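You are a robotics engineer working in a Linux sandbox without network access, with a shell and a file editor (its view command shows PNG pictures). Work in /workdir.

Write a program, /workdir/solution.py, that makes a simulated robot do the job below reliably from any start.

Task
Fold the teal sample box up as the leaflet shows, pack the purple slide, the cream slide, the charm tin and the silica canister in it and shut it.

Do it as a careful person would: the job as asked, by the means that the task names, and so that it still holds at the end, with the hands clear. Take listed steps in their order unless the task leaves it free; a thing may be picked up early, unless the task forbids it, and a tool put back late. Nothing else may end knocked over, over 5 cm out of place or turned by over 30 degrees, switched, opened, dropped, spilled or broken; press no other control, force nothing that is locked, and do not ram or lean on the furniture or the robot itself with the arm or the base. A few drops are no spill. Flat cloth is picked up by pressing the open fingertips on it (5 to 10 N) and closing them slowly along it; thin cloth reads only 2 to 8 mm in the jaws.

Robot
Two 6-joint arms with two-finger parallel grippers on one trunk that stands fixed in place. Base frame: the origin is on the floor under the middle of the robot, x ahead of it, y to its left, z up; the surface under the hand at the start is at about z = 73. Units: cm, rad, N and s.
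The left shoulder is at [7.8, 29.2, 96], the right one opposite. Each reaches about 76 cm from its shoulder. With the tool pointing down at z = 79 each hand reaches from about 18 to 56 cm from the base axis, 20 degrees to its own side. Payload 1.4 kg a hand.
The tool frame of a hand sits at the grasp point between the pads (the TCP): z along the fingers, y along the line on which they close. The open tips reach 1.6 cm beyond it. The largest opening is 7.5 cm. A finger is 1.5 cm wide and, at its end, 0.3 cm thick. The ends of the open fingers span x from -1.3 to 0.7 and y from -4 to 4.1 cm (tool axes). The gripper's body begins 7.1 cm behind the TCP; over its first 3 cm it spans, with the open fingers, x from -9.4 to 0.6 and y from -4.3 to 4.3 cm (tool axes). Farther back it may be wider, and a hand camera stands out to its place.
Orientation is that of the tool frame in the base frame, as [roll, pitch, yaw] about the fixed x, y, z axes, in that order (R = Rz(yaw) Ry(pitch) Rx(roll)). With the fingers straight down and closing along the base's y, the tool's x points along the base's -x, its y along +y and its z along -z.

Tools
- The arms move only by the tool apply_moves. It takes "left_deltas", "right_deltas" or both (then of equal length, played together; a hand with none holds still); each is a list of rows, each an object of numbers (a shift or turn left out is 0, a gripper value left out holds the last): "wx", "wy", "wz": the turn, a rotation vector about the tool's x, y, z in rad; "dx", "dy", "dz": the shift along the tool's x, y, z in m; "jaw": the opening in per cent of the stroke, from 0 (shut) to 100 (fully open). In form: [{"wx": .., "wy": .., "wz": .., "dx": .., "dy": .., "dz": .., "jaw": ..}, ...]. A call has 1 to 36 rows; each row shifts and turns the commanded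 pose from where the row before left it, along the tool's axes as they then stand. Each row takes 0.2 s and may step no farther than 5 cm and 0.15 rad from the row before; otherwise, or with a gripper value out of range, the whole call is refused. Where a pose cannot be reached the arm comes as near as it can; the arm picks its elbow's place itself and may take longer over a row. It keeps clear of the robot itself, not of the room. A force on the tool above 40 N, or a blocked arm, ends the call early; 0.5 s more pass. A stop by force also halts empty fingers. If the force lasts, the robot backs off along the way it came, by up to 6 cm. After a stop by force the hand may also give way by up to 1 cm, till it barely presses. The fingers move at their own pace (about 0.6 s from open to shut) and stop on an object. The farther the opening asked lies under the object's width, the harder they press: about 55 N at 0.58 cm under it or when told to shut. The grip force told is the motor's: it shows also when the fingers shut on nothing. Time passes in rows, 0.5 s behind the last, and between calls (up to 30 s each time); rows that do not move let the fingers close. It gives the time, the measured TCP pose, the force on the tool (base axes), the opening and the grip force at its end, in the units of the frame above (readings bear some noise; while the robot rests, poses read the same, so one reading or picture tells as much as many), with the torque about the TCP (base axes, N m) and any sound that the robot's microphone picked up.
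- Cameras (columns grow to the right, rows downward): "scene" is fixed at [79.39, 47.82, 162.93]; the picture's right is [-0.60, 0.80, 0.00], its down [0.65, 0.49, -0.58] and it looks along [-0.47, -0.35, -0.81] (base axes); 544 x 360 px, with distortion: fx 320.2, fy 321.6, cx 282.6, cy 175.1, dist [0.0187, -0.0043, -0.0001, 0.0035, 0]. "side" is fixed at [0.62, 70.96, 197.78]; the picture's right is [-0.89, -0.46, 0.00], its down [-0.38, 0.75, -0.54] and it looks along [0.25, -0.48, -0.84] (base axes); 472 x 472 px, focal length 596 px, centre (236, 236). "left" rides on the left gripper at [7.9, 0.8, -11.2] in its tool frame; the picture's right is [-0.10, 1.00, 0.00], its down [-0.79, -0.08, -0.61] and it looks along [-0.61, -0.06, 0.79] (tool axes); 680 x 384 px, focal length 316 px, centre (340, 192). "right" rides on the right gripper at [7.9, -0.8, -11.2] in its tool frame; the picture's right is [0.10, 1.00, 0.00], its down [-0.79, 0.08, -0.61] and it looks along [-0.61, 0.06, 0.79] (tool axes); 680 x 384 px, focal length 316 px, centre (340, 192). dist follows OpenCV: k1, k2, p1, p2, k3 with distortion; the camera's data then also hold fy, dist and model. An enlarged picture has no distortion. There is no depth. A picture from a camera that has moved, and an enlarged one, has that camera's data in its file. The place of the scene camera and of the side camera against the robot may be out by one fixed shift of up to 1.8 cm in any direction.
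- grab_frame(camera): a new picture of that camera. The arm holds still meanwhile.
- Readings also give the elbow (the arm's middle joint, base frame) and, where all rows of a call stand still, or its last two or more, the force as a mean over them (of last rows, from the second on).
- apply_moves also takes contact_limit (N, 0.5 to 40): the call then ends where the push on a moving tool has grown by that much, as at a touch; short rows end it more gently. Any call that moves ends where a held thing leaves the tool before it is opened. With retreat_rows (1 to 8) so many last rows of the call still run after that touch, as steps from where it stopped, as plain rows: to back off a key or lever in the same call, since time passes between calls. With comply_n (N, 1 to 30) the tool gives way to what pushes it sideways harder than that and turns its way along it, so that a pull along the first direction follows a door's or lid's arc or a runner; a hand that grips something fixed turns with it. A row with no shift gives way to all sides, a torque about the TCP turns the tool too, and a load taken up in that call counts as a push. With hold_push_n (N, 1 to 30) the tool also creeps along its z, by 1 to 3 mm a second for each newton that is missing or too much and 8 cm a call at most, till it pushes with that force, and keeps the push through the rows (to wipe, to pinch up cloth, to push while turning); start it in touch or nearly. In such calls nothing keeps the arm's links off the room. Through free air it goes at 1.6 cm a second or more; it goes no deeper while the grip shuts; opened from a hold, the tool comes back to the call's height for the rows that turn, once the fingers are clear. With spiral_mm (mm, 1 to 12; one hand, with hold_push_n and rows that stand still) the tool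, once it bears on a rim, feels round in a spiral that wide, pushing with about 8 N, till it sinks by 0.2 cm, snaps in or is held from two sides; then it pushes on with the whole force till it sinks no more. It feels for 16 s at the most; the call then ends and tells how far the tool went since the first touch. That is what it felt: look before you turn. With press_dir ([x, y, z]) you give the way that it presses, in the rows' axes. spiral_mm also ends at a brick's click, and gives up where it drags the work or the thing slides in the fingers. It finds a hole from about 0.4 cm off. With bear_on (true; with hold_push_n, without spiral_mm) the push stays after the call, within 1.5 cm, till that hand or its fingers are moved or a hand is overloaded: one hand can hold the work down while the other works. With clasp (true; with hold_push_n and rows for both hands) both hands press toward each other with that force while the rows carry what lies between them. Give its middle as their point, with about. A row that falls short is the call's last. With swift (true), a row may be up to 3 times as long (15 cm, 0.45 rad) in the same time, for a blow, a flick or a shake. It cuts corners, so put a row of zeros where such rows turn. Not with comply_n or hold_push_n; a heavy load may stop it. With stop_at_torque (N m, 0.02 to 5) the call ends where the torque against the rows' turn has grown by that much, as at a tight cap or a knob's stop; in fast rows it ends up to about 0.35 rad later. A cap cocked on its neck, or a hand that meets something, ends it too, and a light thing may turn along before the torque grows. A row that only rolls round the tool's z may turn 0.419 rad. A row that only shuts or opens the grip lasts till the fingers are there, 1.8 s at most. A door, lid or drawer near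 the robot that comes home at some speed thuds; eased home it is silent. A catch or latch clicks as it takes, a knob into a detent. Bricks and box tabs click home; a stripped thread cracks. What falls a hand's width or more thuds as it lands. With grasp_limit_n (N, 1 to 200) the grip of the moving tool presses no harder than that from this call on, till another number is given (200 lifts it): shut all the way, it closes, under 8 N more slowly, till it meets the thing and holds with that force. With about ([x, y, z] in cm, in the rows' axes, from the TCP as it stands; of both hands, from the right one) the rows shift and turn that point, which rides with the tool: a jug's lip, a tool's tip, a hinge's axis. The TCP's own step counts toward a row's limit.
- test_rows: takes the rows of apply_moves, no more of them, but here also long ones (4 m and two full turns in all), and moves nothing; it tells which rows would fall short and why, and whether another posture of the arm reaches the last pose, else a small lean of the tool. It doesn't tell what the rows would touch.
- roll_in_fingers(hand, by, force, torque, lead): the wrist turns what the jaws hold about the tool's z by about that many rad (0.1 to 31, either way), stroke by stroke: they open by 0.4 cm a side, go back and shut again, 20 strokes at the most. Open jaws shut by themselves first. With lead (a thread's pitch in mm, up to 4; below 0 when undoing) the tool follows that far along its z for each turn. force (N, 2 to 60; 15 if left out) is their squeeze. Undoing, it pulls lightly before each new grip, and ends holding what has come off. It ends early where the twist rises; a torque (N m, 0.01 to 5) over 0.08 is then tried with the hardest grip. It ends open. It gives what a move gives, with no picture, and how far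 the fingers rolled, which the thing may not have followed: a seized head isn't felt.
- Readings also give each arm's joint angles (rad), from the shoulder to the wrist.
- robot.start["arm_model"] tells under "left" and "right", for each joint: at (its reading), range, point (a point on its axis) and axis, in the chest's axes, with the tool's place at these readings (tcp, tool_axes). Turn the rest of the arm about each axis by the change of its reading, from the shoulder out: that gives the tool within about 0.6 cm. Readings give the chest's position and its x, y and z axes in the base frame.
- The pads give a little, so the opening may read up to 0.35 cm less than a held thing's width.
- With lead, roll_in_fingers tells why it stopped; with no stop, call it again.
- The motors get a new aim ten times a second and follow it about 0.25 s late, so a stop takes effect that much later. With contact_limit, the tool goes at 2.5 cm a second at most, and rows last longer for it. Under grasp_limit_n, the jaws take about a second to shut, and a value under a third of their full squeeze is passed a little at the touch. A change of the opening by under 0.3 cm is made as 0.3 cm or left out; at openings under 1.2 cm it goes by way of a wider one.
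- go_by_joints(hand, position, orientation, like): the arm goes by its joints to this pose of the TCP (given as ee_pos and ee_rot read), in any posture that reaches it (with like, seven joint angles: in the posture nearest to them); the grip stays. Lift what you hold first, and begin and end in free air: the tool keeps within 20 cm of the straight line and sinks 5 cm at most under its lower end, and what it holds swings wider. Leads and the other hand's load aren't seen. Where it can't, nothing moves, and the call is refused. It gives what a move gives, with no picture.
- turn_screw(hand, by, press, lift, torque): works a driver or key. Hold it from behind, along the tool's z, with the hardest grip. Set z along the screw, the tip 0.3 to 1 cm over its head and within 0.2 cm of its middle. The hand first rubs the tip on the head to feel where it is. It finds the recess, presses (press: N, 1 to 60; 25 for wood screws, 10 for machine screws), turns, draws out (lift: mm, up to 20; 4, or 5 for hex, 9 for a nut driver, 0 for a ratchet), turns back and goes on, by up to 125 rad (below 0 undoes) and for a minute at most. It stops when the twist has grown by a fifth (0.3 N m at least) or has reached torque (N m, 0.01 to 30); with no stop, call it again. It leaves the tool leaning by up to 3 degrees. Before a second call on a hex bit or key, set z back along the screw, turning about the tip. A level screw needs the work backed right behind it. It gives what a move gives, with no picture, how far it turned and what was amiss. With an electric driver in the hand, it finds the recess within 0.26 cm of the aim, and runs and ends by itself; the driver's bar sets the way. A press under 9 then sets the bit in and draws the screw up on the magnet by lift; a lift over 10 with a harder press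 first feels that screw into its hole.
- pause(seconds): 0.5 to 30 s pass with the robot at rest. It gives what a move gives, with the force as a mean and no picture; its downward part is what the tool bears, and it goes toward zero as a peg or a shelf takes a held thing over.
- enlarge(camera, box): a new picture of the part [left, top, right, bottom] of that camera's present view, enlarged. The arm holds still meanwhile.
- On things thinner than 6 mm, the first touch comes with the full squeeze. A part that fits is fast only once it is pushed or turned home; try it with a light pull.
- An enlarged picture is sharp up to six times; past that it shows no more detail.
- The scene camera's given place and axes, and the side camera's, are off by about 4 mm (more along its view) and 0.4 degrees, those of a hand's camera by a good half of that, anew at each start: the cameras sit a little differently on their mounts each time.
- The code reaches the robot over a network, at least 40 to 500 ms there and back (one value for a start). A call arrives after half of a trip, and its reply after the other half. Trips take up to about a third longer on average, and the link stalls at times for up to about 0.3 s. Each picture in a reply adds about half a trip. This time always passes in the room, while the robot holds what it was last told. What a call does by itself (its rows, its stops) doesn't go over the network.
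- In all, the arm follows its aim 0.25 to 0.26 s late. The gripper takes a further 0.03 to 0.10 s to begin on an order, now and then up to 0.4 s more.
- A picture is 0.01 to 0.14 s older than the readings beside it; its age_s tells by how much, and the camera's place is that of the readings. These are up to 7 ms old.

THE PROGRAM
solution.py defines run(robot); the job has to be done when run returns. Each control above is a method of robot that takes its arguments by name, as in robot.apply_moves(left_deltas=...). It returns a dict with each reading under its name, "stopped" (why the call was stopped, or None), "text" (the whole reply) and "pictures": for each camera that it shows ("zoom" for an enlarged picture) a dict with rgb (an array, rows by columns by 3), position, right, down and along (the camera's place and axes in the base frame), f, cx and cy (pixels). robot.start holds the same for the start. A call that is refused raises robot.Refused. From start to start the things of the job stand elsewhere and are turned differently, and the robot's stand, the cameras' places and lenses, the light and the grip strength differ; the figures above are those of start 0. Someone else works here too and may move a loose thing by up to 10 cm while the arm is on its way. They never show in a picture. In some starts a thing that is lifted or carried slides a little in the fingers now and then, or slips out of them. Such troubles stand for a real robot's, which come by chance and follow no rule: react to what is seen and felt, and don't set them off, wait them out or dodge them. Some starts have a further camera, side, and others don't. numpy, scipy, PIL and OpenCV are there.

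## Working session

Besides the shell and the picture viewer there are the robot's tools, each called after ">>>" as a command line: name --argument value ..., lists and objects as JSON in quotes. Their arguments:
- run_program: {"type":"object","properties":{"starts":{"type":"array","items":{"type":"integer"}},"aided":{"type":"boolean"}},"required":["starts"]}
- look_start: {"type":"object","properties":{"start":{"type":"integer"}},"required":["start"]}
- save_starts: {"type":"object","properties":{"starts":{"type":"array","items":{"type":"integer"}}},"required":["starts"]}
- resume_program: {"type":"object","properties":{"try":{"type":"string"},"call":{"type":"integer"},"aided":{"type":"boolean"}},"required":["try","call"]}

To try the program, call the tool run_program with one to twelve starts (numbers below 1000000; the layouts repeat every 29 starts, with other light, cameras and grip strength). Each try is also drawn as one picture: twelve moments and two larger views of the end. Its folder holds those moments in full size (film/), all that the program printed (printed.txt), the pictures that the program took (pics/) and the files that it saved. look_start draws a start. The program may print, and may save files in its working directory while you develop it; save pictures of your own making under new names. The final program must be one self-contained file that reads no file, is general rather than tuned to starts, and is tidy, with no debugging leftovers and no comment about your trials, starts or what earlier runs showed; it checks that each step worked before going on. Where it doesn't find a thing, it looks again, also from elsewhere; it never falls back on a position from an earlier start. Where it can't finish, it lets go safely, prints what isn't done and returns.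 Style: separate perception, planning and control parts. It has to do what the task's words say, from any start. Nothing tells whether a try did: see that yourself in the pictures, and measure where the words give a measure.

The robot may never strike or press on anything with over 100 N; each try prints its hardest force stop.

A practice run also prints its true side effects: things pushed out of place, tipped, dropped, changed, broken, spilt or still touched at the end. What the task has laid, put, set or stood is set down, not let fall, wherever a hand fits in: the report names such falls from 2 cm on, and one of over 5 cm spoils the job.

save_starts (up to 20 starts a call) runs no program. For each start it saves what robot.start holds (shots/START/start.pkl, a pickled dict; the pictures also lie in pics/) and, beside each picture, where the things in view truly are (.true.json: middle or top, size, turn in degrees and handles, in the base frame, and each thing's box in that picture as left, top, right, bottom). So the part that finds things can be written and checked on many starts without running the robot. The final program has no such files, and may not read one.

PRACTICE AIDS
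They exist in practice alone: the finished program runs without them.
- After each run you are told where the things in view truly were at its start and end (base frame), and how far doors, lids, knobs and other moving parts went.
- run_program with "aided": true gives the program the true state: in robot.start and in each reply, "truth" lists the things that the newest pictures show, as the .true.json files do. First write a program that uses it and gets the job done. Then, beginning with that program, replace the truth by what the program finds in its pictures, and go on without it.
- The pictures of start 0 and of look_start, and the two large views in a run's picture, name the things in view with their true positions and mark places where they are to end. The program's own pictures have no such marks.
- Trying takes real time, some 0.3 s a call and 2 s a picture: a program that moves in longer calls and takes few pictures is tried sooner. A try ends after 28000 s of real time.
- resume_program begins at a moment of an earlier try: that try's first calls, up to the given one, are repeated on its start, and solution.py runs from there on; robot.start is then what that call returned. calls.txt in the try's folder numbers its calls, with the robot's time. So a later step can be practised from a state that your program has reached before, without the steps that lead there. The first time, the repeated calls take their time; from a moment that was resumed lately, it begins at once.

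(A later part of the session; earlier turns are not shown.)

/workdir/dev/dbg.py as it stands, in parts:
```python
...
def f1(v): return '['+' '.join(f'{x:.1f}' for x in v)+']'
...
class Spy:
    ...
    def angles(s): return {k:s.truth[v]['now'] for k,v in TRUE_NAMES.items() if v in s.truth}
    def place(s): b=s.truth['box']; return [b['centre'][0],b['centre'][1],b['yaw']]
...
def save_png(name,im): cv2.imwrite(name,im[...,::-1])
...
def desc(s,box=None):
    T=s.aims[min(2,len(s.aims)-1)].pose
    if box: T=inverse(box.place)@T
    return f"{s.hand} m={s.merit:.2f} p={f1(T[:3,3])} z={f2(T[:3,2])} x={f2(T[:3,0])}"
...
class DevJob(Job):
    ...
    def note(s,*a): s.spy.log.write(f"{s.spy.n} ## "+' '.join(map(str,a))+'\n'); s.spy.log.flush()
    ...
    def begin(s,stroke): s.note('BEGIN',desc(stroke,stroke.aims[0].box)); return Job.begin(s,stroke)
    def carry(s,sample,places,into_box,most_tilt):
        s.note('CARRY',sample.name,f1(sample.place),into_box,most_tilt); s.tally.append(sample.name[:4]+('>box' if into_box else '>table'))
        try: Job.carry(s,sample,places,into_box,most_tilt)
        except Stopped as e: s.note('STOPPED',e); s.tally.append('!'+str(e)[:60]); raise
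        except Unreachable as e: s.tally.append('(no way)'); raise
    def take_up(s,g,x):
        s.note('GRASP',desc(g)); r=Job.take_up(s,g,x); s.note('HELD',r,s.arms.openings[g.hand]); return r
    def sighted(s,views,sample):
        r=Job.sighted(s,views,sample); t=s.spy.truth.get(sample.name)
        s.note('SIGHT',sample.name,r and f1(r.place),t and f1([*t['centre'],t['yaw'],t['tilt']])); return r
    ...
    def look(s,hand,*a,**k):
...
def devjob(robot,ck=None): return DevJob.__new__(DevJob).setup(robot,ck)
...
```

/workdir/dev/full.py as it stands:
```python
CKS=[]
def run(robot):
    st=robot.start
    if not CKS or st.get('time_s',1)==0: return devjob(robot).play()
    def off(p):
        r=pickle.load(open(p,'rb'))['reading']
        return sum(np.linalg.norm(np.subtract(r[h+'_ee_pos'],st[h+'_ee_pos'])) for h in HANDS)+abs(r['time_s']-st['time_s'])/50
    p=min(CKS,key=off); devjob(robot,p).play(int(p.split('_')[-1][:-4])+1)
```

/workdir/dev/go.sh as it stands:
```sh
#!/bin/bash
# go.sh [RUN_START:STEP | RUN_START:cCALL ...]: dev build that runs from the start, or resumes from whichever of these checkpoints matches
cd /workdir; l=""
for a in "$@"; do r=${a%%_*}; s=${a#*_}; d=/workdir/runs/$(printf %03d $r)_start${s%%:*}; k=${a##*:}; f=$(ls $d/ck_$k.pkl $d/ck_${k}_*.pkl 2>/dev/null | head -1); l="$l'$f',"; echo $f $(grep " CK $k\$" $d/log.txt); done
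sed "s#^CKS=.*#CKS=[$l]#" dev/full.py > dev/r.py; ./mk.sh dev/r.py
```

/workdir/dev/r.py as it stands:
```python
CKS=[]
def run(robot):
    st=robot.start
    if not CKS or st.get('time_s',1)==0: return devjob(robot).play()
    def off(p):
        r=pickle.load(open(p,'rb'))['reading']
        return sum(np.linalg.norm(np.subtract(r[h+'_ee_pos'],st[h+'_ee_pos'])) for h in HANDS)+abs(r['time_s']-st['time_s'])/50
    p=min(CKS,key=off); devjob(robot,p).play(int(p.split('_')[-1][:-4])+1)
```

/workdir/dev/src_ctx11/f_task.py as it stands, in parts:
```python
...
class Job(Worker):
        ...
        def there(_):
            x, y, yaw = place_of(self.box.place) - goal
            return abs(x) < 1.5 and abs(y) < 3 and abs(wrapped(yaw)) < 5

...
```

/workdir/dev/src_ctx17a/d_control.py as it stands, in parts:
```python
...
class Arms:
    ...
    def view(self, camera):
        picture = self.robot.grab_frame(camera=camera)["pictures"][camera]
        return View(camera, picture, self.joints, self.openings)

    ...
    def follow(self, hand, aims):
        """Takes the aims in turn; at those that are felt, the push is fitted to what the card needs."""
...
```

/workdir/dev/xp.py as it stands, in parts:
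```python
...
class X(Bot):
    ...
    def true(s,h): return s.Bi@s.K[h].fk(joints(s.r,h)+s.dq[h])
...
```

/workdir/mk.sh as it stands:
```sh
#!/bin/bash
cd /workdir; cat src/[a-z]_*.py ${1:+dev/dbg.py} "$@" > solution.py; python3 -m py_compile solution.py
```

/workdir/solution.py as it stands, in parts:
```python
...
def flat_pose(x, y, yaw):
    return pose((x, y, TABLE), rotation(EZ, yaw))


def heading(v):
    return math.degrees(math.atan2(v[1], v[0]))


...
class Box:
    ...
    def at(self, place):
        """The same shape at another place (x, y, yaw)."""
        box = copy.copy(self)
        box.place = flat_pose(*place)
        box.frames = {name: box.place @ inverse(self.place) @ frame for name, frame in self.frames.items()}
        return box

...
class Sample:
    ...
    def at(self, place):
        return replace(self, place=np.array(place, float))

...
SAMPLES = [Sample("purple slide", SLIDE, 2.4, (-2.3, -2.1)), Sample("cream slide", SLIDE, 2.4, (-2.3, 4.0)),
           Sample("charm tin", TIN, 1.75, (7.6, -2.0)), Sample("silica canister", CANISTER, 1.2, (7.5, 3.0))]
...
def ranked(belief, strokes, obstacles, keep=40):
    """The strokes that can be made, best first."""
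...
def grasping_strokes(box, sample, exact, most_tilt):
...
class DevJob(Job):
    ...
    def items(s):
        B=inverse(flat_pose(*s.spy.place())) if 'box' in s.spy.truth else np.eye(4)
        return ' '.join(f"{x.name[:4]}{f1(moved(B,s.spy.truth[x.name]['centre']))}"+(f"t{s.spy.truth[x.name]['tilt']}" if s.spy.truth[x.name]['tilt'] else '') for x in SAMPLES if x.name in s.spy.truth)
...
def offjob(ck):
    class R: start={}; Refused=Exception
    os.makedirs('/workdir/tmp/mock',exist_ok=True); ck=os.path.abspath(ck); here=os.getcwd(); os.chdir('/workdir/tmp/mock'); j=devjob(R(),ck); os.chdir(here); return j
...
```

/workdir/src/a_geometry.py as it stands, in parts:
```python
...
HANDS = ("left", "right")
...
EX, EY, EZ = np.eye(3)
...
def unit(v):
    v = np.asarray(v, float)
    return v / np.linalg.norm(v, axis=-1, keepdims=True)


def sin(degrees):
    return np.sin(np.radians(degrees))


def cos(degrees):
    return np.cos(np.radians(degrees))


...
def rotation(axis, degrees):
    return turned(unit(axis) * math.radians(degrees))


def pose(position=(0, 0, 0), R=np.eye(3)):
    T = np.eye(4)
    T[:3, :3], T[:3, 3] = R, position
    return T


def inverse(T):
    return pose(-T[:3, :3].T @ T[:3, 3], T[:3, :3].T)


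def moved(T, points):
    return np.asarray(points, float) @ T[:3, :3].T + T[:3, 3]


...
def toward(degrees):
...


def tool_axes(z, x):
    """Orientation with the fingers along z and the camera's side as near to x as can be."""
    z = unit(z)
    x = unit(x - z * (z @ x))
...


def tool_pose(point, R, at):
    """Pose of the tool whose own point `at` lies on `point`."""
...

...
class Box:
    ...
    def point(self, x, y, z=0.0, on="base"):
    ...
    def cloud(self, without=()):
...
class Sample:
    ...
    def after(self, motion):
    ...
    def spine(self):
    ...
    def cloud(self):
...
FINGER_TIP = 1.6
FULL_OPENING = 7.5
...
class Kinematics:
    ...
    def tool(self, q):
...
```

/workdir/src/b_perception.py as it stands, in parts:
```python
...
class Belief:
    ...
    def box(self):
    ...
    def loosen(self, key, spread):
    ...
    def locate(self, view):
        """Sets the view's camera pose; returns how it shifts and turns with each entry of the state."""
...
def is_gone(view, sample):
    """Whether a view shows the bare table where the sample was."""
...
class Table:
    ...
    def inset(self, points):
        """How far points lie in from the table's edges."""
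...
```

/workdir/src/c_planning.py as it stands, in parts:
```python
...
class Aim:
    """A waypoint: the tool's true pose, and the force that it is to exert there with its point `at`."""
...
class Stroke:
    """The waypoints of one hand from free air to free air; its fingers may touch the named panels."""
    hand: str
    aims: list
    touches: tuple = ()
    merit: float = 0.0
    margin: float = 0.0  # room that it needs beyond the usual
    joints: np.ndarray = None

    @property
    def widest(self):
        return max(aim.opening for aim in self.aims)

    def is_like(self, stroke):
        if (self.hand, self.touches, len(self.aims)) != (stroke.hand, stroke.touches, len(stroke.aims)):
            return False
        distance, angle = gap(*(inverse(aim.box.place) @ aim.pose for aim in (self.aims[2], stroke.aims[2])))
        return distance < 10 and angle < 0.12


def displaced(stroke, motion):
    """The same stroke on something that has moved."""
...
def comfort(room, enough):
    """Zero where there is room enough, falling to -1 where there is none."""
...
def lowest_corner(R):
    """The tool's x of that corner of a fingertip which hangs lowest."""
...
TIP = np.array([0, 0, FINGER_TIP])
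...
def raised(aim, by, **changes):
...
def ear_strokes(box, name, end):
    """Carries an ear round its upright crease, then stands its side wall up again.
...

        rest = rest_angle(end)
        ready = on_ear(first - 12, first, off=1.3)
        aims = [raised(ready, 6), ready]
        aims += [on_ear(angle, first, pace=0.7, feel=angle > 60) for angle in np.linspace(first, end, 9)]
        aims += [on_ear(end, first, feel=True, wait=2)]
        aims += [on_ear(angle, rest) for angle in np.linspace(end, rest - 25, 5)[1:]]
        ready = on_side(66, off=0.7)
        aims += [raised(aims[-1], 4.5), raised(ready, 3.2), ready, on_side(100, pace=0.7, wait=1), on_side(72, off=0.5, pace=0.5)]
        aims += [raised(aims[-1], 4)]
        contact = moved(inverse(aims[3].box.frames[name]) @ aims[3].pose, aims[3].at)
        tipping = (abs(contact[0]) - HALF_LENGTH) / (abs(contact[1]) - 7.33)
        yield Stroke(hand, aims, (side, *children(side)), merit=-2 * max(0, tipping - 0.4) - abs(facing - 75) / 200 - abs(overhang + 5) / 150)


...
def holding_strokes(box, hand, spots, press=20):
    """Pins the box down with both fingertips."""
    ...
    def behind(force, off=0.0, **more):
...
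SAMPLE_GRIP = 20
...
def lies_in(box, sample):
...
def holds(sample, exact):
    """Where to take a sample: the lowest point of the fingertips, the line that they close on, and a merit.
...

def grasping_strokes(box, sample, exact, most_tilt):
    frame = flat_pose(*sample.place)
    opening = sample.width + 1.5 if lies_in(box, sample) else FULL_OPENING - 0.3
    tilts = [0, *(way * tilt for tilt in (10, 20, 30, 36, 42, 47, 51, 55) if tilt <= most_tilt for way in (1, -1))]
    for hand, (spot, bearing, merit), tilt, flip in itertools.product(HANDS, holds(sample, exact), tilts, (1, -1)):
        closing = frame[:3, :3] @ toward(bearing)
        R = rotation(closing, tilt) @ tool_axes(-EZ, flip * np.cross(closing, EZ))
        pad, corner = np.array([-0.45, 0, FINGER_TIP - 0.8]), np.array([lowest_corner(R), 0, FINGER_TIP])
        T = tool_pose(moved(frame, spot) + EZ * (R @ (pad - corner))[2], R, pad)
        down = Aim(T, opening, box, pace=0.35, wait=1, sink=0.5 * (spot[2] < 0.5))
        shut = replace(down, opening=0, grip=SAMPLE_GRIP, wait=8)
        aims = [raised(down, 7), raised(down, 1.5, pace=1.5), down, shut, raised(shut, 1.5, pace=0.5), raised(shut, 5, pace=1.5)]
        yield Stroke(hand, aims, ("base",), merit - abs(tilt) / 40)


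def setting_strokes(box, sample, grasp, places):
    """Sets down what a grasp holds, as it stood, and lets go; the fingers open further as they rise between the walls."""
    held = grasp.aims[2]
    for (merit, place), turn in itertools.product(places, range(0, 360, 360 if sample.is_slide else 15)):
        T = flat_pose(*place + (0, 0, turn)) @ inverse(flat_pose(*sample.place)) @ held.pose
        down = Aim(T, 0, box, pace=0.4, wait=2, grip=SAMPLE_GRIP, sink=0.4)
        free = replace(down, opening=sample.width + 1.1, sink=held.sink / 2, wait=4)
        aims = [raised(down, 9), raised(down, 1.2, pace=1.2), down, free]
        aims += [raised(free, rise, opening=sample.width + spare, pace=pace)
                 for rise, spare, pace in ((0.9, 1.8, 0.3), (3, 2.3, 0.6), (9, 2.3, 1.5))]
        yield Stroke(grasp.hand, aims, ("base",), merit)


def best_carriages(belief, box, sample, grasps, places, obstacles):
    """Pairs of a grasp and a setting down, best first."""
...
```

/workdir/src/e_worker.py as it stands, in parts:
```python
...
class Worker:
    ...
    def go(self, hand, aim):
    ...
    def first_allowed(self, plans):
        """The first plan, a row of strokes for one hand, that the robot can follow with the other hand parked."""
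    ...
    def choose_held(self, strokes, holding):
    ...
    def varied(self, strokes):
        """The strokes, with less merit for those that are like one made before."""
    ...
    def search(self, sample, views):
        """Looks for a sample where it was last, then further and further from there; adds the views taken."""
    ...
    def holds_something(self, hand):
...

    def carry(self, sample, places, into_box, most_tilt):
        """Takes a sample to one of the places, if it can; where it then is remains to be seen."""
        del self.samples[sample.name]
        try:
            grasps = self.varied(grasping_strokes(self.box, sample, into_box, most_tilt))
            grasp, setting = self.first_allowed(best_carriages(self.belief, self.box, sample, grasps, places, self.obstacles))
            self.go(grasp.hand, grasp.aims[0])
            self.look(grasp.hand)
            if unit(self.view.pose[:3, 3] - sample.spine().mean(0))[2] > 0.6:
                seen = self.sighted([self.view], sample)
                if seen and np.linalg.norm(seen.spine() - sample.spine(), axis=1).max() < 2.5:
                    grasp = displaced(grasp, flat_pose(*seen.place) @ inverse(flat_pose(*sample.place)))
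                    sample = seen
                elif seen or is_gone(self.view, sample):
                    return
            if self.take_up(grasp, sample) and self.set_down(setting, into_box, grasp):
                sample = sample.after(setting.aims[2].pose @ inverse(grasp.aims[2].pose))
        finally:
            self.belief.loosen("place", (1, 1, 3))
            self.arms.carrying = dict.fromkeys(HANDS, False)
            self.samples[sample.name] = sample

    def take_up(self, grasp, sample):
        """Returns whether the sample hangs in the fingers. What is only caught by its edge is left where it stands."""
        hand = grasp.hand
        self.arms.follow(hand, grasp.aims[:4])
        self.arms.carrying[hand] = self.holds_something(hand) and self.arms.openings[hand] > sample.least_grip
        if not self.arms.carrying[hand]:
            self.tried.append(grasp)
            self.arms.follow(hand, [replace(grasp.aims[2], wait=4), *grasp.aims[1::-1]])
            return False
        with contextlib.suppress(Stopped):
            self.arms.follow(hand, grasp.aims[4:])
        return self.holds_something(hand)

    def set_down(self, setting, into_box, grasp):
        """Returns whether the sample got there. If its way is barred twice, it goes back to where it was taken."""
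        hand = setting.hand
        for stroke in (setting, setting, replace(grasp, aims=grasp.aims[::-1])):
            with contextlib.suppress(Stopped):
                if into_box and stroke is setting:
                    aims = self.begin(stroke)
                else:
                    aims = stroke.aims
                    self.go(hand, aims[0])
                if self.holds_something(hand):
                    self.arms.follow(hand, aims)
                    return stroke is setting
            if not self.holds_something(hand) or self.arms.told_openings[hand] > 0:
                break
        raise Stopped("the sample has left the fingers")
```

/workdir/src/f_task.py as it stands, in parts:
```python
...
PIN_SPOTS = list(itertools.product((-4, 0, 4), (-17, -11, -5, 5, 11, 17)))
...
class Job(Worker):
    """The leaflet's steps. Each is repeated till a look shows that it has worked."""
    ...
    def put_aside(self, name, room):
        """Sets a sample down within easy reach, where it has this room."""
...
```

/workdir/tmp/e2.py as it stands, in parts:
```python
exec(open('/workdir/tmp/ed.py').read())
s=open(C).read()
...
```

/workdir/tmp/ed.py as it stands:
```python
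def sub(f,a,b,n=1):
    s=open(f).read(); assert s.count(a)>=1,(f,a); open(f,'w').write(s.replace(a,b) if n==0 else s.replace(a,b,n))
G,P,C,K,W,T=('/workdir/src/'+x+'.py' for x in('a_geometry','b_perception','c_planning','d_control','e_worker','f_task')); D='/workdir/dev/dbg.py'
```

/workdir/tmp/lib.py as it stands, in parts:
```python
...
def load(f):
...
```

View /workdir/tmp/a.png

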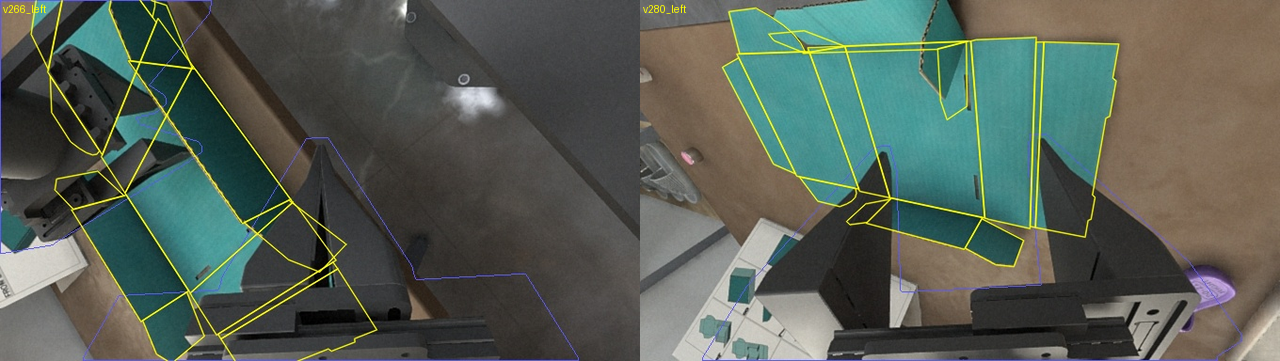

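```bash
cd /workdir && cat > dev/g3.py <<'EOF'
def run(robot):
    j=devjob(robot,'/workdir/runs/129_start418/ck_c258_2.pkl')
    spots=[s for s in PIN_SPOTS if j.table.inset(j.box.point(*s))>2.5]
    stroke,hold=j.choose_held(ear_strokes(j.box,'front ear+',174),lambda h: holding_strokes(j.box,h,spots,20))
    print(desc(stroke,j.box))
    j.arms.follow(hold.hand,j.begin(hold)); aims=j.begin(stroke)
    j.arms.follow(stroke.hand,aims[:12]); h=stroke.hand
    for i,a in list(enumerate(aims))[12:]:
        j.arms.follow(h,[replace(a,feel=False)]); M=inverse(j.box.place); t=j.spy.angles()
        print(i,'plan',round(a.box.angles['side+']),round(a.box.angles['front ear+']),f1(moved(M@a.pose,TIP)),'is',f1(moved(M@j.arms.tool(h),TIP)),'true',round(t['side+']),round(t['front ear+']))
        if i>=16: j.view=j.arms.view(h); j.belief.locate(j.view); save_png(f's{i}.png',j.view.rgb)
EOF
./mk.sh dev/g3.py
```

```text
(no output)
```

>>> resume_program --try "129_start418" --call 258 --aided true

```text
start 418: the program ran to its end; ended at 810 s after 30 calls; force stops 0; side effects: sample box is still touched; sample box back is still touched; picture: runs/130_start418/film.png
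truly, at the start (base frame, cm): teal sample box middle [43.2, -16.0, 73.1], turned -164.0 degrees; purple slide middle [48.9, 25.5, 75.2], turned -54.0 degrees; teal sample box inside top [43.2, -16.1, 73.3], turned -164.0 degrees; cream slide middle [63.0, 19.7, 75.2], turned -8.0 degrees; charm tin middle [52.6, -52.9, 74.1], turned -174.0 degrees; silica canister middle [32.2, -40.3, 74.5], turned -109.0 degrees; gift tray middle [50.0, 55.0, 74.1], turned -90.0 degrees; folded teal t-shirt middle [56.3, 54.9, 74.4], turned -91.0 degrees; teal sample box right back ear middle [32.9, -29.6, 73.1], turned to 0.0 degrees (shut 90.0, open 0.0); teal sample box right side middle [30.1, -19.7, 73.1], turned to 0.0 degrees (shut 90.0, open 0.0); teal sample box back wall middle [46.1, -26.2, 73.1], turned to -0.0 degrees (shut 90.0, open 0.0); teal sample box right lid wing middle [37.0, -39.7, 73.1], turned to 0.0 degrees (shut 90.0, open 0.0); teal sample box right front ear middle [27.3, -9.8, 73.1], turned to -0.0 degrees (shut 90.0, open 0.0); teal sample box lid middle [48.9, -35.9, 73.1], turned to -0.0 degrees (shut 90.0, open 0.0); teal sample box front wall middle [40.2, -5.8, 73.1], turned to -0.0 degrees (shut 90.0, open 0.0); teal sample box wall top middle [39.3, -2.6, 73.1], turned to -0.0 degrees (shut 90.0, open 0.0)
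truly, at the end (base frame, cm): teal sample box middle [42.8, 7.0, 73.1], turned 179.0 degrees; purple slide middle [59.6, 36.0, 75.2], turned -122.0 degrees; teal sample box inside top [42.8, 6.8, 73.3], turned 179.0 degrees; cream slide middle [38.5, 74.7, 75.2], turned 89.0 degrees; charm tin middle [52.6, -52.9, 74.1], turned -174.0 degrees; silica canister middle [35.4, -51.5, 74.5], turned -109.0 degrees; teal sample box back wall middle [42.6, -3.7, 73.1], turned to 0.1 degrees (shut 90.0, open 0.0); teal sample box right side middle [31.9, 7.1, 76.1], turned to 85.0 degrees (shut 90.0, open 0.0); teal sample box right back ear middle [30.7, -3.0, 76.0], turned to -19.5 degrees (shut 90.0, open 0.0); teal sample box right front ear middle [34.9, 14.1, 76.3], turned to 95.6 degrees (shut 90.0, open 0.0); teal sample box lid middle [42.5, -13.8, 73.2], turned to -0.1 degrees (shut 90.0, open 0.0); teal sample box left side middle [53.5, 6.8, 76.1], turned to 88.6 degrees (shut 90.0, open 0.0); teal sample box front wall middle [42.9, 17.6, 73.2], turned to 0.0 degrees (shut 90.0, open 0.0); teal sample box left back ear middle [54.4, -3.3, 76.1], turned to -21.3 degrees (shut 90.0, open 0.0); teal sample box right lid wing middle [30.0, -13.9, 73.2], turned to 0.3 degrees (shut 90.0, open 0.0); teal sample box wall top middle [43.0, 20.9, 73.2], turned to 0.6 degrees (shut 90.0, open 0.0)
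truly, parts that move: teal sample box right back ear turns from 90 (shut) to 0 (open) degrees: 0 at the start, -38 to 0.2 on the way, -19.5 at the end; teal sample box right side turns from 90 (shut) to 0 (open) degrees: 0 at the start, 0 to 148.4 on the way, 85 at the end; teal sample box back wall turns from 90 (shut) to 0 (open) degrees: -0 at the start, -0.1 to 4.4 on the way, 0.1 at the end; teal sample box right lid wing turns from 90 (shut) to 0 (open) degrees: 0 at the start, 0 to 0.3 on the way, 0.3 at the end; teal sample box right front ear turns from 90 (shut) to 0 (open) degrees: -0 at the start, -37.5 to 172 on the way, 95.6 at the end; teal sample box lid turns from 90 (shut) to 0 (open) degrees: -0 at the start, -0.1 to 1.3 on the way, -0.1 at the end; teal sample box front wall turns from 90 (shut) to 0 (open) degrees: -0 at the start, -0.1 to 0.3 on the way, 0 at the end; teal sample box wall top turns from 90 (shut) to 0 (open) degrees: -0 at the start, -0.1 to 0.6 on the way, 0.6 at the end
left m=-0.51 p=[15.4 -11.5 2.6] z=[-0.07 0.59 -0.81] x=[0.69 0.61 0.38]
12 plan 69 149 [9.1 -4.1 3.9] is [9.4 -4.2 3.4] true 77 158
13 plan 76 123 [7.7 -5.5 4.0] is [7.8 -5.6 3.5] true 77 124
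14 plan 82 98 [6.8 -7.4 3.6] is [7.1 -7.6 3.2] true 77 96
15 plan 84 72 [7.0 -9.2 2.9] is [7.2 -9.3 2.5] true 77 96
16 plan 84 72 [7.0 -9.2 7.4] is [7.3 -9.3 6.6] true 77 96
17 plan 66 97 [15.9 -4.5 5.5] is [16.2 -4.6 5.0] true 77 96
18 plan 66 97 [15.9 -4.5 2.3] is [16.1 -4.6 1.9] true 77 96
19 plan 100 97 [12.6 -4.5 4.7] is [13.0 -4.8 3.9] true 85 96
20 plan 72 97 [15.4 -4.5 2.9] is [15.4 -4.7 2.7] true 85 96
21 plan 72 97 [15.4 -4.5 6.9] is [15.7 -4.6 6.4] true 85 96
```

```bash
cd /workdir && python3 - <<'EOF'
exec(open('/workdir/tmp/ed.py').read())
sub(C,"aims += [raised(aims[-1], 4.5), raised(ready, 3.2), ready,","aims += [raised(aims[-1], 5.6), raised(ready, 5.8), ready,")
EOF
for a in "129_start418 45 116" "129_start430 520 578" "129_start429 562 589"; do set -- $a; echo "== $1"; grep -E "## (SIGHT|CARRY|GRASP|HELD|STOP|BEGIN)|stopped|left the|heard|thud" runs/$1/log.txt | awk -v a=$2 -v b=$3 '$1>=a && $1<=b' | sed 's/## //' | cut -c1-170; done
```

```text
== 129_start418
46 SIGHT purple slide [59.6 36.3 240.4] [59.6 36.0 75.2 -122.0 0.0]
49 SIGHT cream slide [62.9 19.8 354.4] [63.0 19.7 75.2 -8.0 0.0]
53 SIGHT cream slide [62.9 19.6 353.9] [63.0 19.7 75.2 -8.0 0.0]
53 CARRY cream slide [62.9 19.6 353.9] False 55
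56 SIGHT cream slide [63.1 20.0 354.9] [63.0 19.7 75.2 -8.0 0.0]
56 GRASP left m=-3.05 p=[60.9 21.5 76.5] z=[0.50 -0.04 -0.87] x=[-0.86 0.08 -0.50]
59 HELD False 7.22
62 SIGHT cream slide [64.2 20.7 340.4] [64.2 20.8 75.2 -21.0 0.0]
62 CARRY cream slide [64.2 20.7 340.4] False 55
65 SIGHT cream slide [64.4 21.0 340.4] [64.2 20.8 75.2 -21.0 0.0]
65 GRASP left m=-3.05 p=[62.7 23.0 76.5] z=[0.47 -0.17 -0.87] x=[-0.82 0.29 -0.50]
68 apply_moves ['left_deltas'] stopped in row 1 (left hand): the held thing left the tool; the commanded pose is now the measured one [] [43.2 -16.0 -164.0] 
68 HELD False 1.07
71 SIGHT cream slide [66.7 19.4 376.9] [66.8 19.3 75.2 15.0 0.0]
71 CARRY cream slide [66.7 19.4 376.9] False 55
74 SIGHT cream slide [67.3 19.7 375.9] [66.8 19.3 75.2 15.0 0.0]
74 GRASP left m=-3.20 p=[64.7 20.3 76.4] z=[0.57 0.16 -0.81] x=[-0.78 -0.22 -0.59]
77 apply_moves ['left_deltas'] stopped in row 7 (left hand): the held thing left the tool; the commanded pose is now the measured one [] [43.2 -16.0 -164.0] 
77 HELD True 2.21
78 apply_moves ['left_deltas'] stopped in row 1 (left hand): the held thing left the tool; the commanded pose is now the measured one [] [43.2 -16.0 -164.0] 
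78 STOPPED the sample has left the fingers
86 SIGHT cream slide [63.9 17.9 389.4] [64.0 17.8 75.2 27.0 0.0]
86 CARRY cream slide [63.9 17.9 389.4] False 55
89 SIGHT cream slide [64.5 17.2 389.3] [64.0 17.8 75.2 27.0 0.0]
89 GRASP left m=-1.06 p=[64.7 16.9 74.7] z=[0.33 -0.58 -0.74] x=[-0.36 0.65 -0.67]
92 HELD True 3.13
98 SIGHT cream slide [37.8 75.6 91.0] [38.5 74.7 75.2 89.0 0.0]
102 SIGHT silica canister [32.7 -39.8 -0.0] [32.2 -40.3 74.5 -109.0 0.0]
105 SIGHT silica canister [32.7 -39.8 0.0] [32.2 -40.3 74.5 -109.0 0.0]
105 CARRY silica canister [32.7 -39.8 0.0] False 55
108 SIGHT silica canister [32.6 -39.9 -0.0] [32.2 -40.3 74.5 -109.0 0.0]
108 GRASP right m=-0.05 p=[32.1 -39.9 74.7] z=[0.00 0.00 -1.00] x=[-1.00 0.00 0.00]
111 HELD True 2.32
116 SIGHT silica canister [35.9 -51.1 -0.0] [35.4 -51.5 74.5 -109.0 0.0]
== 129_start430
520 SIGHT charm tin [35.7 9.0 0.0] [35.8 8.9 74.4 -57.0 0.0]
520 SIGHT purple slide [45.1 9.2 93.1] [45.2 9.0 75.5 91.0 0.0]
524 SIGHT silica canister [33.8 -47.2 0.0] [33.2 -47.2 74.5 -21.0 0.0]
524 CARRY silica canister [33.8 -47.2 0.0] True 20
527 SIGHT silica canister [32.2 -37.4 0.0] [31.6 -37.4 74.5 -20.0 0.0]
530 SIGHT silica canister None [31.6 -37.4 74.5 -20.0 0.0]
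533 SIGHT silica canister [32.1 -37.2 0.0] [31.6 -37.4 74.5 -20.0 0.0]
533 CARRY silica canister [32.1 -37.2 0.0] True 20
536 SIGHT silica canister [32.3 -37.3 0.0] [31.6 -37.4 74.5 -20.0 0.0]
536 GRASP right m=-0.05 p=[32.1 -36.9 74.7] z=[0.00 0.00 -1.00] x=[-0.26 0.97 0.00]
539 HELD True 4.19
539 BEGIN right m=-0.20 p=[7.9 3.1 1.7] z=[0.00 0.00 -1.00] x=[0.97 0.26 0.00]
541 STOPPED the sample has left the fingers
549 SIGHT silica canister [32.1 -37.2 0.0] [31.6 -37.4 74.5 -20.0 0.0]
549 CARRY silica canister [32.1 -37.2 0.0] True 20
552 SIGHT silica canister [32.3 -37.4 0.0] [31.6 -37.4 74.5 -20.0 0.0]
552 GRASP right m=-0.05 p=[32.3 -36.9 74.7] z=[0.00 0.00 -1.00] x=[0.00 1.00 0.00]
555 HELD True 2.85
555 BEGIN right m=-0.23 p=[7.9 3.0 1.7] z=[0.00 0.00 -1.00] x=[1.00 -0.00 0.00]
557 STOPPED the sample has left the fingers
565 SIGHT silica canister [32.1 -37.2 0.0] [31.6 -37.4 74.5 -20.0 0.0]
565 CARRY silica canister [32.1 -37.2 0.0] True 20
568 SIGHT silica canister [32.2 -37.4 -0.0] [31.6 -37.4 74.5 -20.0 0.0]
568 GRASP right m=-0.05 p=[32.3 -37.0 74.7] z=[0.00 0.00 -1.00] x=[0.26 0.97 0.00]
571 HELD True 2.32
571 BEGIN right m=-0.23 p=[8.0 3.0 1.7] z=[0.00 0.00 -1.00] x=[1.00 -0.00 0.00]
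578 SIGHT silica canister [36.3 3.9 0.0] [36.2 3.8 74.8 85.0 0.0]
578 SIGHT purple slide [45.3 9.2 93.7] [45.2 9.0 75.5 91.0 0.0]
578 SIGHT charm tin [35.7 9.0 0.0] [35.8 8.8 74.4 -57.0 0.0]
== 129_start429
562 SIGHT purple slide [43.0 9.3 448.7] [42.1 11.4 75.5 91.0 0.0]
565 SIGHT cream slide [60.0 32.7 422.0] [57.9 35.8 75.2 64.0 0.0]
565 CARRY cream slide [60.0 32.7 422.0] True 30
569 SIGHT cream slide [54.4 30.7 608.0] [52.2 33.9 75.2 68.0 0.0]
572 SIGHT cream slide [54.2 31.0 424.2] [52.2 33.9 75.2 68.0 0.0]
572 CARRY cream slide [54.2 31.0 424.2] True 30
575 SIGHT cream slide [54.3 31.2 426.2] [52.2 33.9 75.2 68.0 0.0]
575 GRASP left m=-0.10 p=[52.6 32.0 74.7] z=[0.00 0.00 -1.00] x=[-0.91 0.40 0.00]
578 HELD True 3.62
578 BEGIN left m=-0.54 p=[-0.5 4.5 1.7] z=[0.00 0.00 -1.00] x=[1.00 0.00 0.00]
585 SIGHT cream slide None [42.3 4.6 75.5 90.0 0.0]
589 SIGHT cream slide [42.0 2.8 92.3] [42.3 4.6 75.5 90.0 0.0]
```

```bash
cd /workdir && awk '/^[0-9]+ /{c=$1} (c>=535 && c<=540)||(c>=553&&c<=555)||(c>=569&&c<=571)' runs/129_start430/log.txt | sed -E "s/\[43.*//; s/l gap[^|]*\|//" | cut -c1-150; sed -n 536,540p runs/129_start430/calls.txt; cat > tmp/q2.py <<'EOF'
exec(open('/workdir/solution.py').read())
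import glob,json
j=offjob('/workdir/runs/129_start418/ck_0.pkl'); j.belief.mean[j.belief.slots['left','offset']]=0; j.belief.mean[j.belief.slots['right','offset']]=0
far=j.box.at((200,0,0)); seen={}
for d in sorted(glob.glob('/workdir/shots/*')):
    n=int(d.split('/')[-1]); 
    for f in glob.glob(d+'/**/*.true.json',recursive=True):
        t=json.load(open(f)); t=t if isinstance(t,list) else t.get('things',t.get('truth'))
        for x in t:
            if x['name'] in [s.name for s in SAMPLES]: seen[n%29,x['name']]=(*x['centre'][:2],x['yaw'])
for (l,name),p in sorted(seen.items()):
    s=[x for x in SAMPLES if x.name==name][0].at(p)
    g=ranked(j.belief,grasping_strokes(far,s,False,55),np.zeros((0,3)),5)
    if not g or g[0].merit<-1.2:
        if g:
            T=inverse(flat_pose(*p))@g[0].aims[2].pose; print(l,name,f1(p),f'm={g[0].merit:.2f}',f1(moved(T,(-.45,0,.8))),'close',round(heading(T[:3,1])%180),'tilt',round(math.degrees(math.acos(-T[2,2]))))
        else: print(l,name,f1(p),'NONE')
print(len(seen))
EOF
dev/go.sh; python3 tmp/q2.py
```

```text
535 apply_moves ['right_deltas'] None [] 
       r gap 0.1 0d F[-0.1 -0.4 0.8] w7.18
536 LOOK right -1.00 n0 err[-0.1 0.2 0.9] 
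536 ## SIGHT silica canister [32.3 -37.3 0.0] [31.6 -37.4 74.5 -20.0 0.0]
536 ## GRASP right m=-0.05 p=[32.1 -36.9 74.7] z=[0.00 0.00 -1.00] x=[-0.26 0.97 0.00]
537 apply_moves ['right_deltas'] None [] 
       r gap 0.3 0d F[-2.6 -0.1 3.7] w7.17
538 apply_moves ['right_deltas', 'grasp_limit_n'] None [] 
       r gap 0.3 0d F[-3.8 -0.7 3.8] w6.58
539 apply_moves ['right_deltas'] None [] 
       r gap 0.4 1d F[2.9 -2.0 -1.9] w4.19
539 ## HELD True 4.19
539 ## BEGIN right m=-0.20 p=[7.9 3.1 1.7] z=[0.00 0.00 -1.00] x=[0.97 0.26 0.00]
540 apply_moves ['right_deltas'] None [] 
       r gap 0.2 1d F[-3.8 -3.8 -0.5] w0.0
553 apply_moves ['right_deltas'] None [] 
       r gap 0.3 0d F[-1.4 0.0 4.3] w7.15
554 apply_moves ['right_deltas', 'grasp_limit_n'] None [] 
       r gap 0.3 0d F[-2.5 0.0 3.4] w6.43
555 apply_moves ['right_deltas'] None [] 
       r gap 0.3 1d F[-2.3 0.0 -0.1] w2.85
555 ## HELD True 2.85
555 ## BEGIN right m=-0.23 p=[7.9 3.0 1.7] z=[0.00 0.00 -1.00] x=[1.00 -0.00 0.00]
569 apply_moves ['right_deltas'] None [] 
       r gap 0.4 0d F[-1.4 0.8 3.8] w7.17
570 apply_moves ['right_deltas', 'grasp_limit_n'] None [] 
       r gap 0.4 0d F[-0.9 0.2 3.6] w2.32
571 apply_moves ['right_deltas'] None [] 
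       r gap 0.6 0d F[0.3 -0.9 -1.9] w2.32
571 ## HELD True 2.32
571 ## BEGIN right m=-0.23 p=[8.0 3.0 1.7] z=[0.00 0.00 -1.00] x=[1.00 -0.00 0.00]
536 1655.5 s grab_frame
537 1659.3 s apply_moves
538 1667.1 s apply_moves
539 1669.5 s apply_moves
540 1675.3 s apply_moves
6 cream slide [63.0 40.5 -146.0] m=-3.05 [1.5 1.3 3.0] close 90 tilt 30
8 cream slide [69.6 29.7 -18.0] m=-3.35 [-1.5 1.3 3.1] close 90 tilt 42
10 cream slide [69.4 48.5 176.0] m=-3.46 [1.5 1.3 3.1] close 90 tilt 42
11 cream slide [71.4 46.0 -132.0] m=-4.29 [0.0 -4.4 1.4] close 32 tilt 47
11 silica canister [73.4 -11.3 -54.0] m=-3.10 [-0.0 -0.0 2.9] close 165 tilt 55
12 cream slide [63.0 19.7 -8.0] m=-3.05 [-1.5 1.3 3.0] close 90 tilt 30
14 cream slide [61.4 31.7 -168.0] m=-2.80 [1.5 1.3 2.9] close 90 tilt 20
20 cream slide [62.6 42.0 7.0] m=-3.05 [-1.5 1.3 3.0] close 90 tilt 30
24 cream slide [74.6 25.9 168.0] m=-3.58 [1.5 1.3 3.1] close 90 tilt 51
28 cream slide [74.1 36.7 87.0] m=-1.64 [-0.0 1.4 1.4] close 180 tilt 47
28 purple slide [72.9 24.0 136.0] m=-4.07 [1.5 1.3 3.1] close 90 tilt 51
116
```

```bash
cd /workdir && cp -r src dev/src_ctx17b && cat > tmp/e3.py <<'EOF'
exec(open('/workdir/tmp/ed.py').read())
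sub(G,'''    @property
    def least_grip(self):
        """The least opening that the fingers read when they hold it across its middle."""
        return 2.2 if self.is_slide else self.width - 0.22
''','''    def fills(self, opening):
        """Whether the fingers read so much when they hold it across its middle."""
        return 2.2 < opening < 5.2 if self.is_slide else -0.22 < opening - self.width < 0.4
''')
s=open(C).read()
a=s.index('def grasping_strokes('); b=s.index('def setting_strokes(')
s=s[:a]+'''def grasping_strokes(box, table, sample, exact, most_tilt):
    """A fingertip that hangs beyond the table's edge is kept higher, or it would catch on that edge."""
    frame = flat_pose(*sample.place)
    opening = sample.width + 1.5 if lies_in(box, sample) else FULL_OPENING - 0.3
    tilts = [0, *(way * tilt for tilt in (10, 20, 30, 36, 42, 47, 51, 55) if tilt <= most_tilt for way in (1, -1))]
    for hand, (spot, bearing, merit), tilt, flip in itertools.product(HANDS, holds(sample, exact), tilts, (1, -1)):
        closing = frame[:3, :3] @ toward(bearing)
        R = rotation(closing, tilt) @ tool_axes(-EZ, flip * np.cross(closing, EZ))
        pad, corner = np.array([-0.45, 0, FINGER_TIP - 0.8]), np.array([lowest_corner(R), 0, FINGER_TIP])
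        T = tool_pose(moved(frame, spot) + EZ * (R @ (pad - corner))[2], R, pad)
        overhangs = table.inset(moved(T, [corner + side * opening / 2 * EY for side in (1, -1)])).min() < 1
        down = Aim(T, opening, box, pace=0.35, wait=1, sink=(-0.2 if overhangs else 0.5) * (spot[2] < 0.5))
        shut = replace(down, opening=0, grip=SAMPLE_GRIP, wait=8)
        aims = [raised(down, 7), raised(down, 1.5, pace=1.5), down, shut, raised(shut, 1.5, pace=0.5), raised(shut, 5, pace=1.5)]
        yield Stroke(hand, aims, ("base",), merit - abs(tilt) / 40 - overhangs)


HEEL = np.array([0, -4.2, 1.5])


def trailed(slide, way, length):
    """A slide after each cm that its heel is drawn; the rest of it swings into line behind."""
    frame, course = flat_pose(*slide.place), []
    heel, tail = moved(frame, [HEEL, HEEL + 7.8 * EY])
    for _ in range(length):
        heel = heel + way
        along = unit(tail - heel)
        tail = heel + 7.8 * along
        course.append(slide.at((*(heel - HEEL[1] * along)[:2], heading(along) - 90)))
    return course


def drawing_strokes(belief, box, sample, others):
    """Draws a slide that lies too far out for a good hold nearer, with a fingertip on its heel."""
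    heel = moved(flat_pose(*sample.place), HEEL)
    for hand, aside, length in itertools.product(HANDS if sample.is_slide else (), (-30, -15, 0, 15, 30), (14, 10, 6)):
        inward = (belief.arms[hand].foot - heel) * (1, 1, 0)
        way = rotation(EZ, aside) @ unit(inward)
        room = min(there.room(others) for there in trailed(sample, way, length)[2:])
        for tilt in (20, 30, 40, 48, 55) if room > 0.5 and np.linalg.norm(inward) > 48 else ():
            R = tool_axes(-EZ * cos(tilt) - unit(inward) * sin(tilt), inward)
            tip = TIP + EX * lowest_corner(R)

            def aim(drawn, height=0.0, push=np.zeros(3), **more):
                return Aim(tool_pose(heel + drawn * way + height * EZ, R, tip), 0, box, push, tip, **more)

            aims = [replace(aim(0, 7), opening=FULL_OPENING), aim(0, 4, wait=3), aim(0, 1, pace=1.5), aim(0, 0, -4 * EZ, pace=0.5, wait=2)]
            aims += [aim(drawn, 0, 2 * way - 4 * EZ, pace=0.7) for drawn in np.linspace(0, length, 4)[1:]]
            aims += [aim(length, 0, -2 * EZ, wait=2), aim(length, 1.5, pace=0.5), aim(length, 7, pace=2)]
            yield Stroke(hand, aims, (), comfort(room, 3) - 1.9 - (14 - length) / 20 - abs(aside) / 100 - tilt / 100)


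'''+s[b:]
open(C,'w').write(s)
s=open(W).read()
a=s.index('    def carry('); b=s.index('    def set_down(')
s=s[:a]+'''    def carry(self, sample, places, into_box, most_tilt):
        """Takes a sample to one of the places, or else draws it nearer; where it then is remains to be seen."""
        del self.samples[sample.name]
        try:
            grasps = self.varied(grasping_strokes(self.box, self.table, sample, into_box, most_tilt))
            plans = best_carriages(self.belief, self.box, sample, grasps, places, self.obstacles)
            if not into_box:
                drawings = self.varied(drawing_strokes(self.belief, self.box, sample, np.vstack([self.obstacles, self.box.cloud()])))
                plans[:0] = [[drawing] for drawing in ranked(self.belief, drawings, self.obstacles, 6)
                             if not plans or drawing.merit > plans[0][0].merit]
            first, *setting = self.first_allowed(plans)
            seen = self.sighted_from(first, sample)
            if not seen:
                return
            first, sample = displaced(first, flat_pose(*seen.place) @ inverse(flat_pose(*sample.place))), seen
            if not setting:
                self.tried.append(first)
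                self.arms.follow(first.hand, first.aims)
                way = first.aims[-1].pose[:3, 3] - first.aims[0].pose[:3, 3]
                sample = trailed(sample, unit(way), round(np.linalg.norm(way)))[-1]
            elif self.take_up(first, sample) and self.set_down(*setting, into_box, first):
                sample = sample.after(setting[0].aims[2].pose @ inverse(first.aims[2].pose))
        finally:
            self.belief.loosen("place", (1, 1, 3))
            self.arms.carrying = dict.fromkeys(HANDS, False)
            self.samples[sample.name] = sample

    def sighted_from(self, stroke, sample):
        """Takes a hand to its stroke and returns the sample as it shows from there; None if it has been moved."""
        self.go(stroke.hand, stroke.aims[0])
        self.look(stroke.hand)
        if unit(self.view.pose[:3, 3] - sample.spine().mean(0))[2] < 0.6:
            return sample
        seen = self.sighted([self.view], sample)
        if seen:
            return seen if np.linalg.norm(seen.spine() - sample.spine(), axis=1).max() < 2.5 else None
        return None if is_gone(self.view, sample) else sample

    def take_up(self, grasp, sample):
        """Returns whether the sample hangs in the fingers. What is only caught by its edge is left where it stands."""
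        hand = grasp.hand
        self.arms.follow(hand, grasp.aims[:4])
        self.arms.carrying[hand] = sample.fills(self.arms.openings[hand])
        if not self.arms.carrying[hand]:
            self.tried.append(grasp)
            self.arms.follow(hand, [replace(grasp.aims[2], wait=4), *grasp.aims[1::-1]])
            return False
        with contextlib.suppress(Stopped):
            self.arms.follow(hand, grasp.aims[4:])
        return self.holds_something(hand)

'''+s[b:]
open(W,'w').write(s)
sub(D,"    def take_up(s,g,x):","""    def sighted_from(s,g,x):
        if len(g.aims)>6: s.note('DRAW',desc(g)); s.tally.append('draw')
        return Job.sighted_from(s,g,x)
    def take_up(s,g,x):""")
EOF
python3 tmp/e3.py; cat > dev/g4.py <<'EOF'
def run(robot):
    import glob
    st=robot.start
    def off(p):
        r=pickle.load(open(p,'rb'))['reading']
        return sum(np.linalg.norm(np.subtract(r[h+'_ee_pos'],st[h+'_ee_pos'])) for h in HANDS)+abs(r['time_s']-st['time_s'])/50
    j=devjob(robot,min(['/workdir/runs/129_start418/ck_0.pkl','/workdir/runs/129_start430/ck_0.pkl','/workdir/runs/129_start434/ck_0.pkl','/workdir/runs/127_start414/ck_0.pkl'],key=off))
    for name in ('purple slide','cream slide'):
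        if j.samples[name].place[0]>60:
            j.put_aside(name,lambda sample: sample.room(j.box.cloud()) - 6)
    print(j.tally); print(*[l for l in open('log.txt') if re.search('SIGHT|DRAW|GRASP|HELD|stopped',l)],sep='')
EOF
./mk.sh dev/g4.py
```

```text
(no output)
```

>>> resume_program --try "129_start430" --call 29 --aided true

```text
start 430: the program ran to its end; ended at 154 s after 27 calls; force stops 0; side effects: none; picture: runs/131_start430/film.png
truly, at the start (base frame, cm): teal sample box middle [49.6, -11.7, 73.1], turned 162.0 degrees; purple slide middle [41.3, 21.5, 75.2], turned 32.0 degrees; teal sample box inside top [49.6, -11.9, 73.3], turned 162.0 degrees; cream slide middle [74.6, 25.9, 75.2], turned 168.0 degrees; charm tin middle [41.4, -53.6, 74.1], turned -27.0 degrees; silica canister middle [33.2, -47.2, 74.5], turned -21.0 degrees; teal sample box right front ear middle [39.8, 2.2, 73.1], turned to -0.0 degrees (shut 90.0, open 0.0); teal sample box right side middle [36.6, -7.6, 73.1], turned to 0.0 degrees (shut 90.0, open 0.0); teal sample box right back ear middle [33.5, -17.3, 73.1], turned to 0.0 degrees (shut 90.0, open 0.0); teal sample box right lid wing middle [31.3, -28.0, 73.1], turned to 0.0 degrees (shut 90.0, open 0.0); teal sample box wall top middle [53.9, 1.5, 73.1], turned to -0.0 degrees (shut 90.0, open 0.0); teal sample box front wall middle [52.9, -1.6, 73.1], turned to -0.0 degrees (shut 90.0, open 0.0); teal sample box inner wall middle [54.9, 4.6, 73.1], turned to -0.0 degrees (shut 90.0, open 0.0); teal sample box back wall middle [46.3, -21.9, 73.1], turned to -0.0 degrees (shut 90.0, open 0.0); teal sample box lid middle [43.3, -31.5, 73.1], turned to 0.0 degrees (shut 90.0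, open 0.0); teal sample box lid flap middle [40.3, -40.6, 73.1], turned to -0.0 degrees (shut 90.0, open 0.0)
truly, at the end (base frame, cm): teal sample box middle [49.6, -11.7, 73.1], turned 162.0 degrees; purple slide middle [41.3, 21.5, 75.2], turned 32.0 degrees; teal sample box inside top [49.6, -11.9, 73.3], turned 162.0 degrees; cream slide middle [51.5, 30.0, 75.2], turned 178.0 degrees; charm tin middle [41.4, -53.6, 74.1], turned -27.0 degrees; silica canister middle [33.2, -47.2, 74.5], turned -21.0 degrees; teal sample box right lid wing middle [31.3, -28.0, 73.1], turned to 0.0 degrees (shut 90.0, open 0.0); gift tray middle [50.0, 55.0, 74.1], turned -90.0 degrees; teal sample box lid flap middle [40.3, -40.6, 73.1], turned to -0.0 degrees (shut 90.0, open 0.0); folded teal t-shirt middle [56.3, 54.9, 74.4], turned -91.0 degrees; teal sample box inner wall middle [54.9, 4.6, 73.1], turned to -0.0 degrees (shut 90.0, open 0.0); teal sample box lid middle [43.3, -31.5, 73.1], turned to 0.0 degrees (shut 90.0, open 0.0); teal sample box wall top middle [53.9, 1.5, 73.1], turned to -0.0 degrees (shut 90.0, open 0.0); teal sample box right back ear middle [33.5, -17.3, 73.1], turned to 0.0 degrees (shut 90.0, open 0.0); teal sample box right front ear middle [39.8, 2.2, 73.1], turned to -0.0 degrees (shut 90.0, open 0.0); teal sample box back wall middle [46.3, -21.9, 73.1], turned to -0.0 degrees (shut 90.0, open 0.0)
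truly, parts that move: teal sample box right front ear turns from 90 (shut) to 0 (open) degrees: -0 at the start, -0 to -0 on the way, -0 at the end; teal sample box right side turns from 90 (shut) to 0 (open) degrees: 0 at the start, 0 to 0 on the way, 0 at the end; teal sample box right back ear turns from 90 (shut) to 0 (open) degrees: 0 at the start, 0 to 0 on the way, 0 at the end; teal sample box right lid wing turns from 90 (shut) to 0 (open) degrees: 0 at the start, 0 to 0 on the way, 0 at the end; teal sample box wall top turns from 90 (shut) to 0 (open) degrees: -0 at the start, -0 to -0 on the way, -0 at the end; teal sample box front wall turns from 90 (shut) to 0 (open) degrees: -0 at the start, -0 to -0 on the way, -0 at the end; teal sample box inner wall turns from 90 (shut) to 0 (open) degrees: -0 at the start, -0 to -0 on the way, -0 at the end; teal sample box back wall turns from 90 (shut) to 0 (open) degrees: -0 at the start, -0 to -0 on the way, -0 at the end
['crea>table', 'draw', 'crea>table']
32 ## SIGHT cream slide [74.1 25.9 167.7] [74.6 25.9 75.2 168.0 0.0]
35 ## SIGHT cream slide [74.1 25.8 167.9] [74.6 25.9 75.2 168.0 0.0]
36 ## DRAW left m=-3.32 p=[74.0 29.9 76.9] z=[0.82 -0.00 -0.57] x=[-0.57 0.00 -0.82]
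43 ## SIGHT cream slide [74.4 26.5 177.5] [74.4 26.1 75.2 176.0 0.0]
46 ## SIGHT cream slide None [74.4 26.1 75.2 176.0 0.0]
46 ## GRASP left m=-3.58 p=[71.9 25.3 76.3] z=[0.73 -0.03 -0.68] x=[-0.68 0.03 -0.73]
49 ## HELD True 3.36
56 ## SIGHT cream slide [51.3 30.1 179.0] [51.5 30.0 75.2 178.0 0.0]
```

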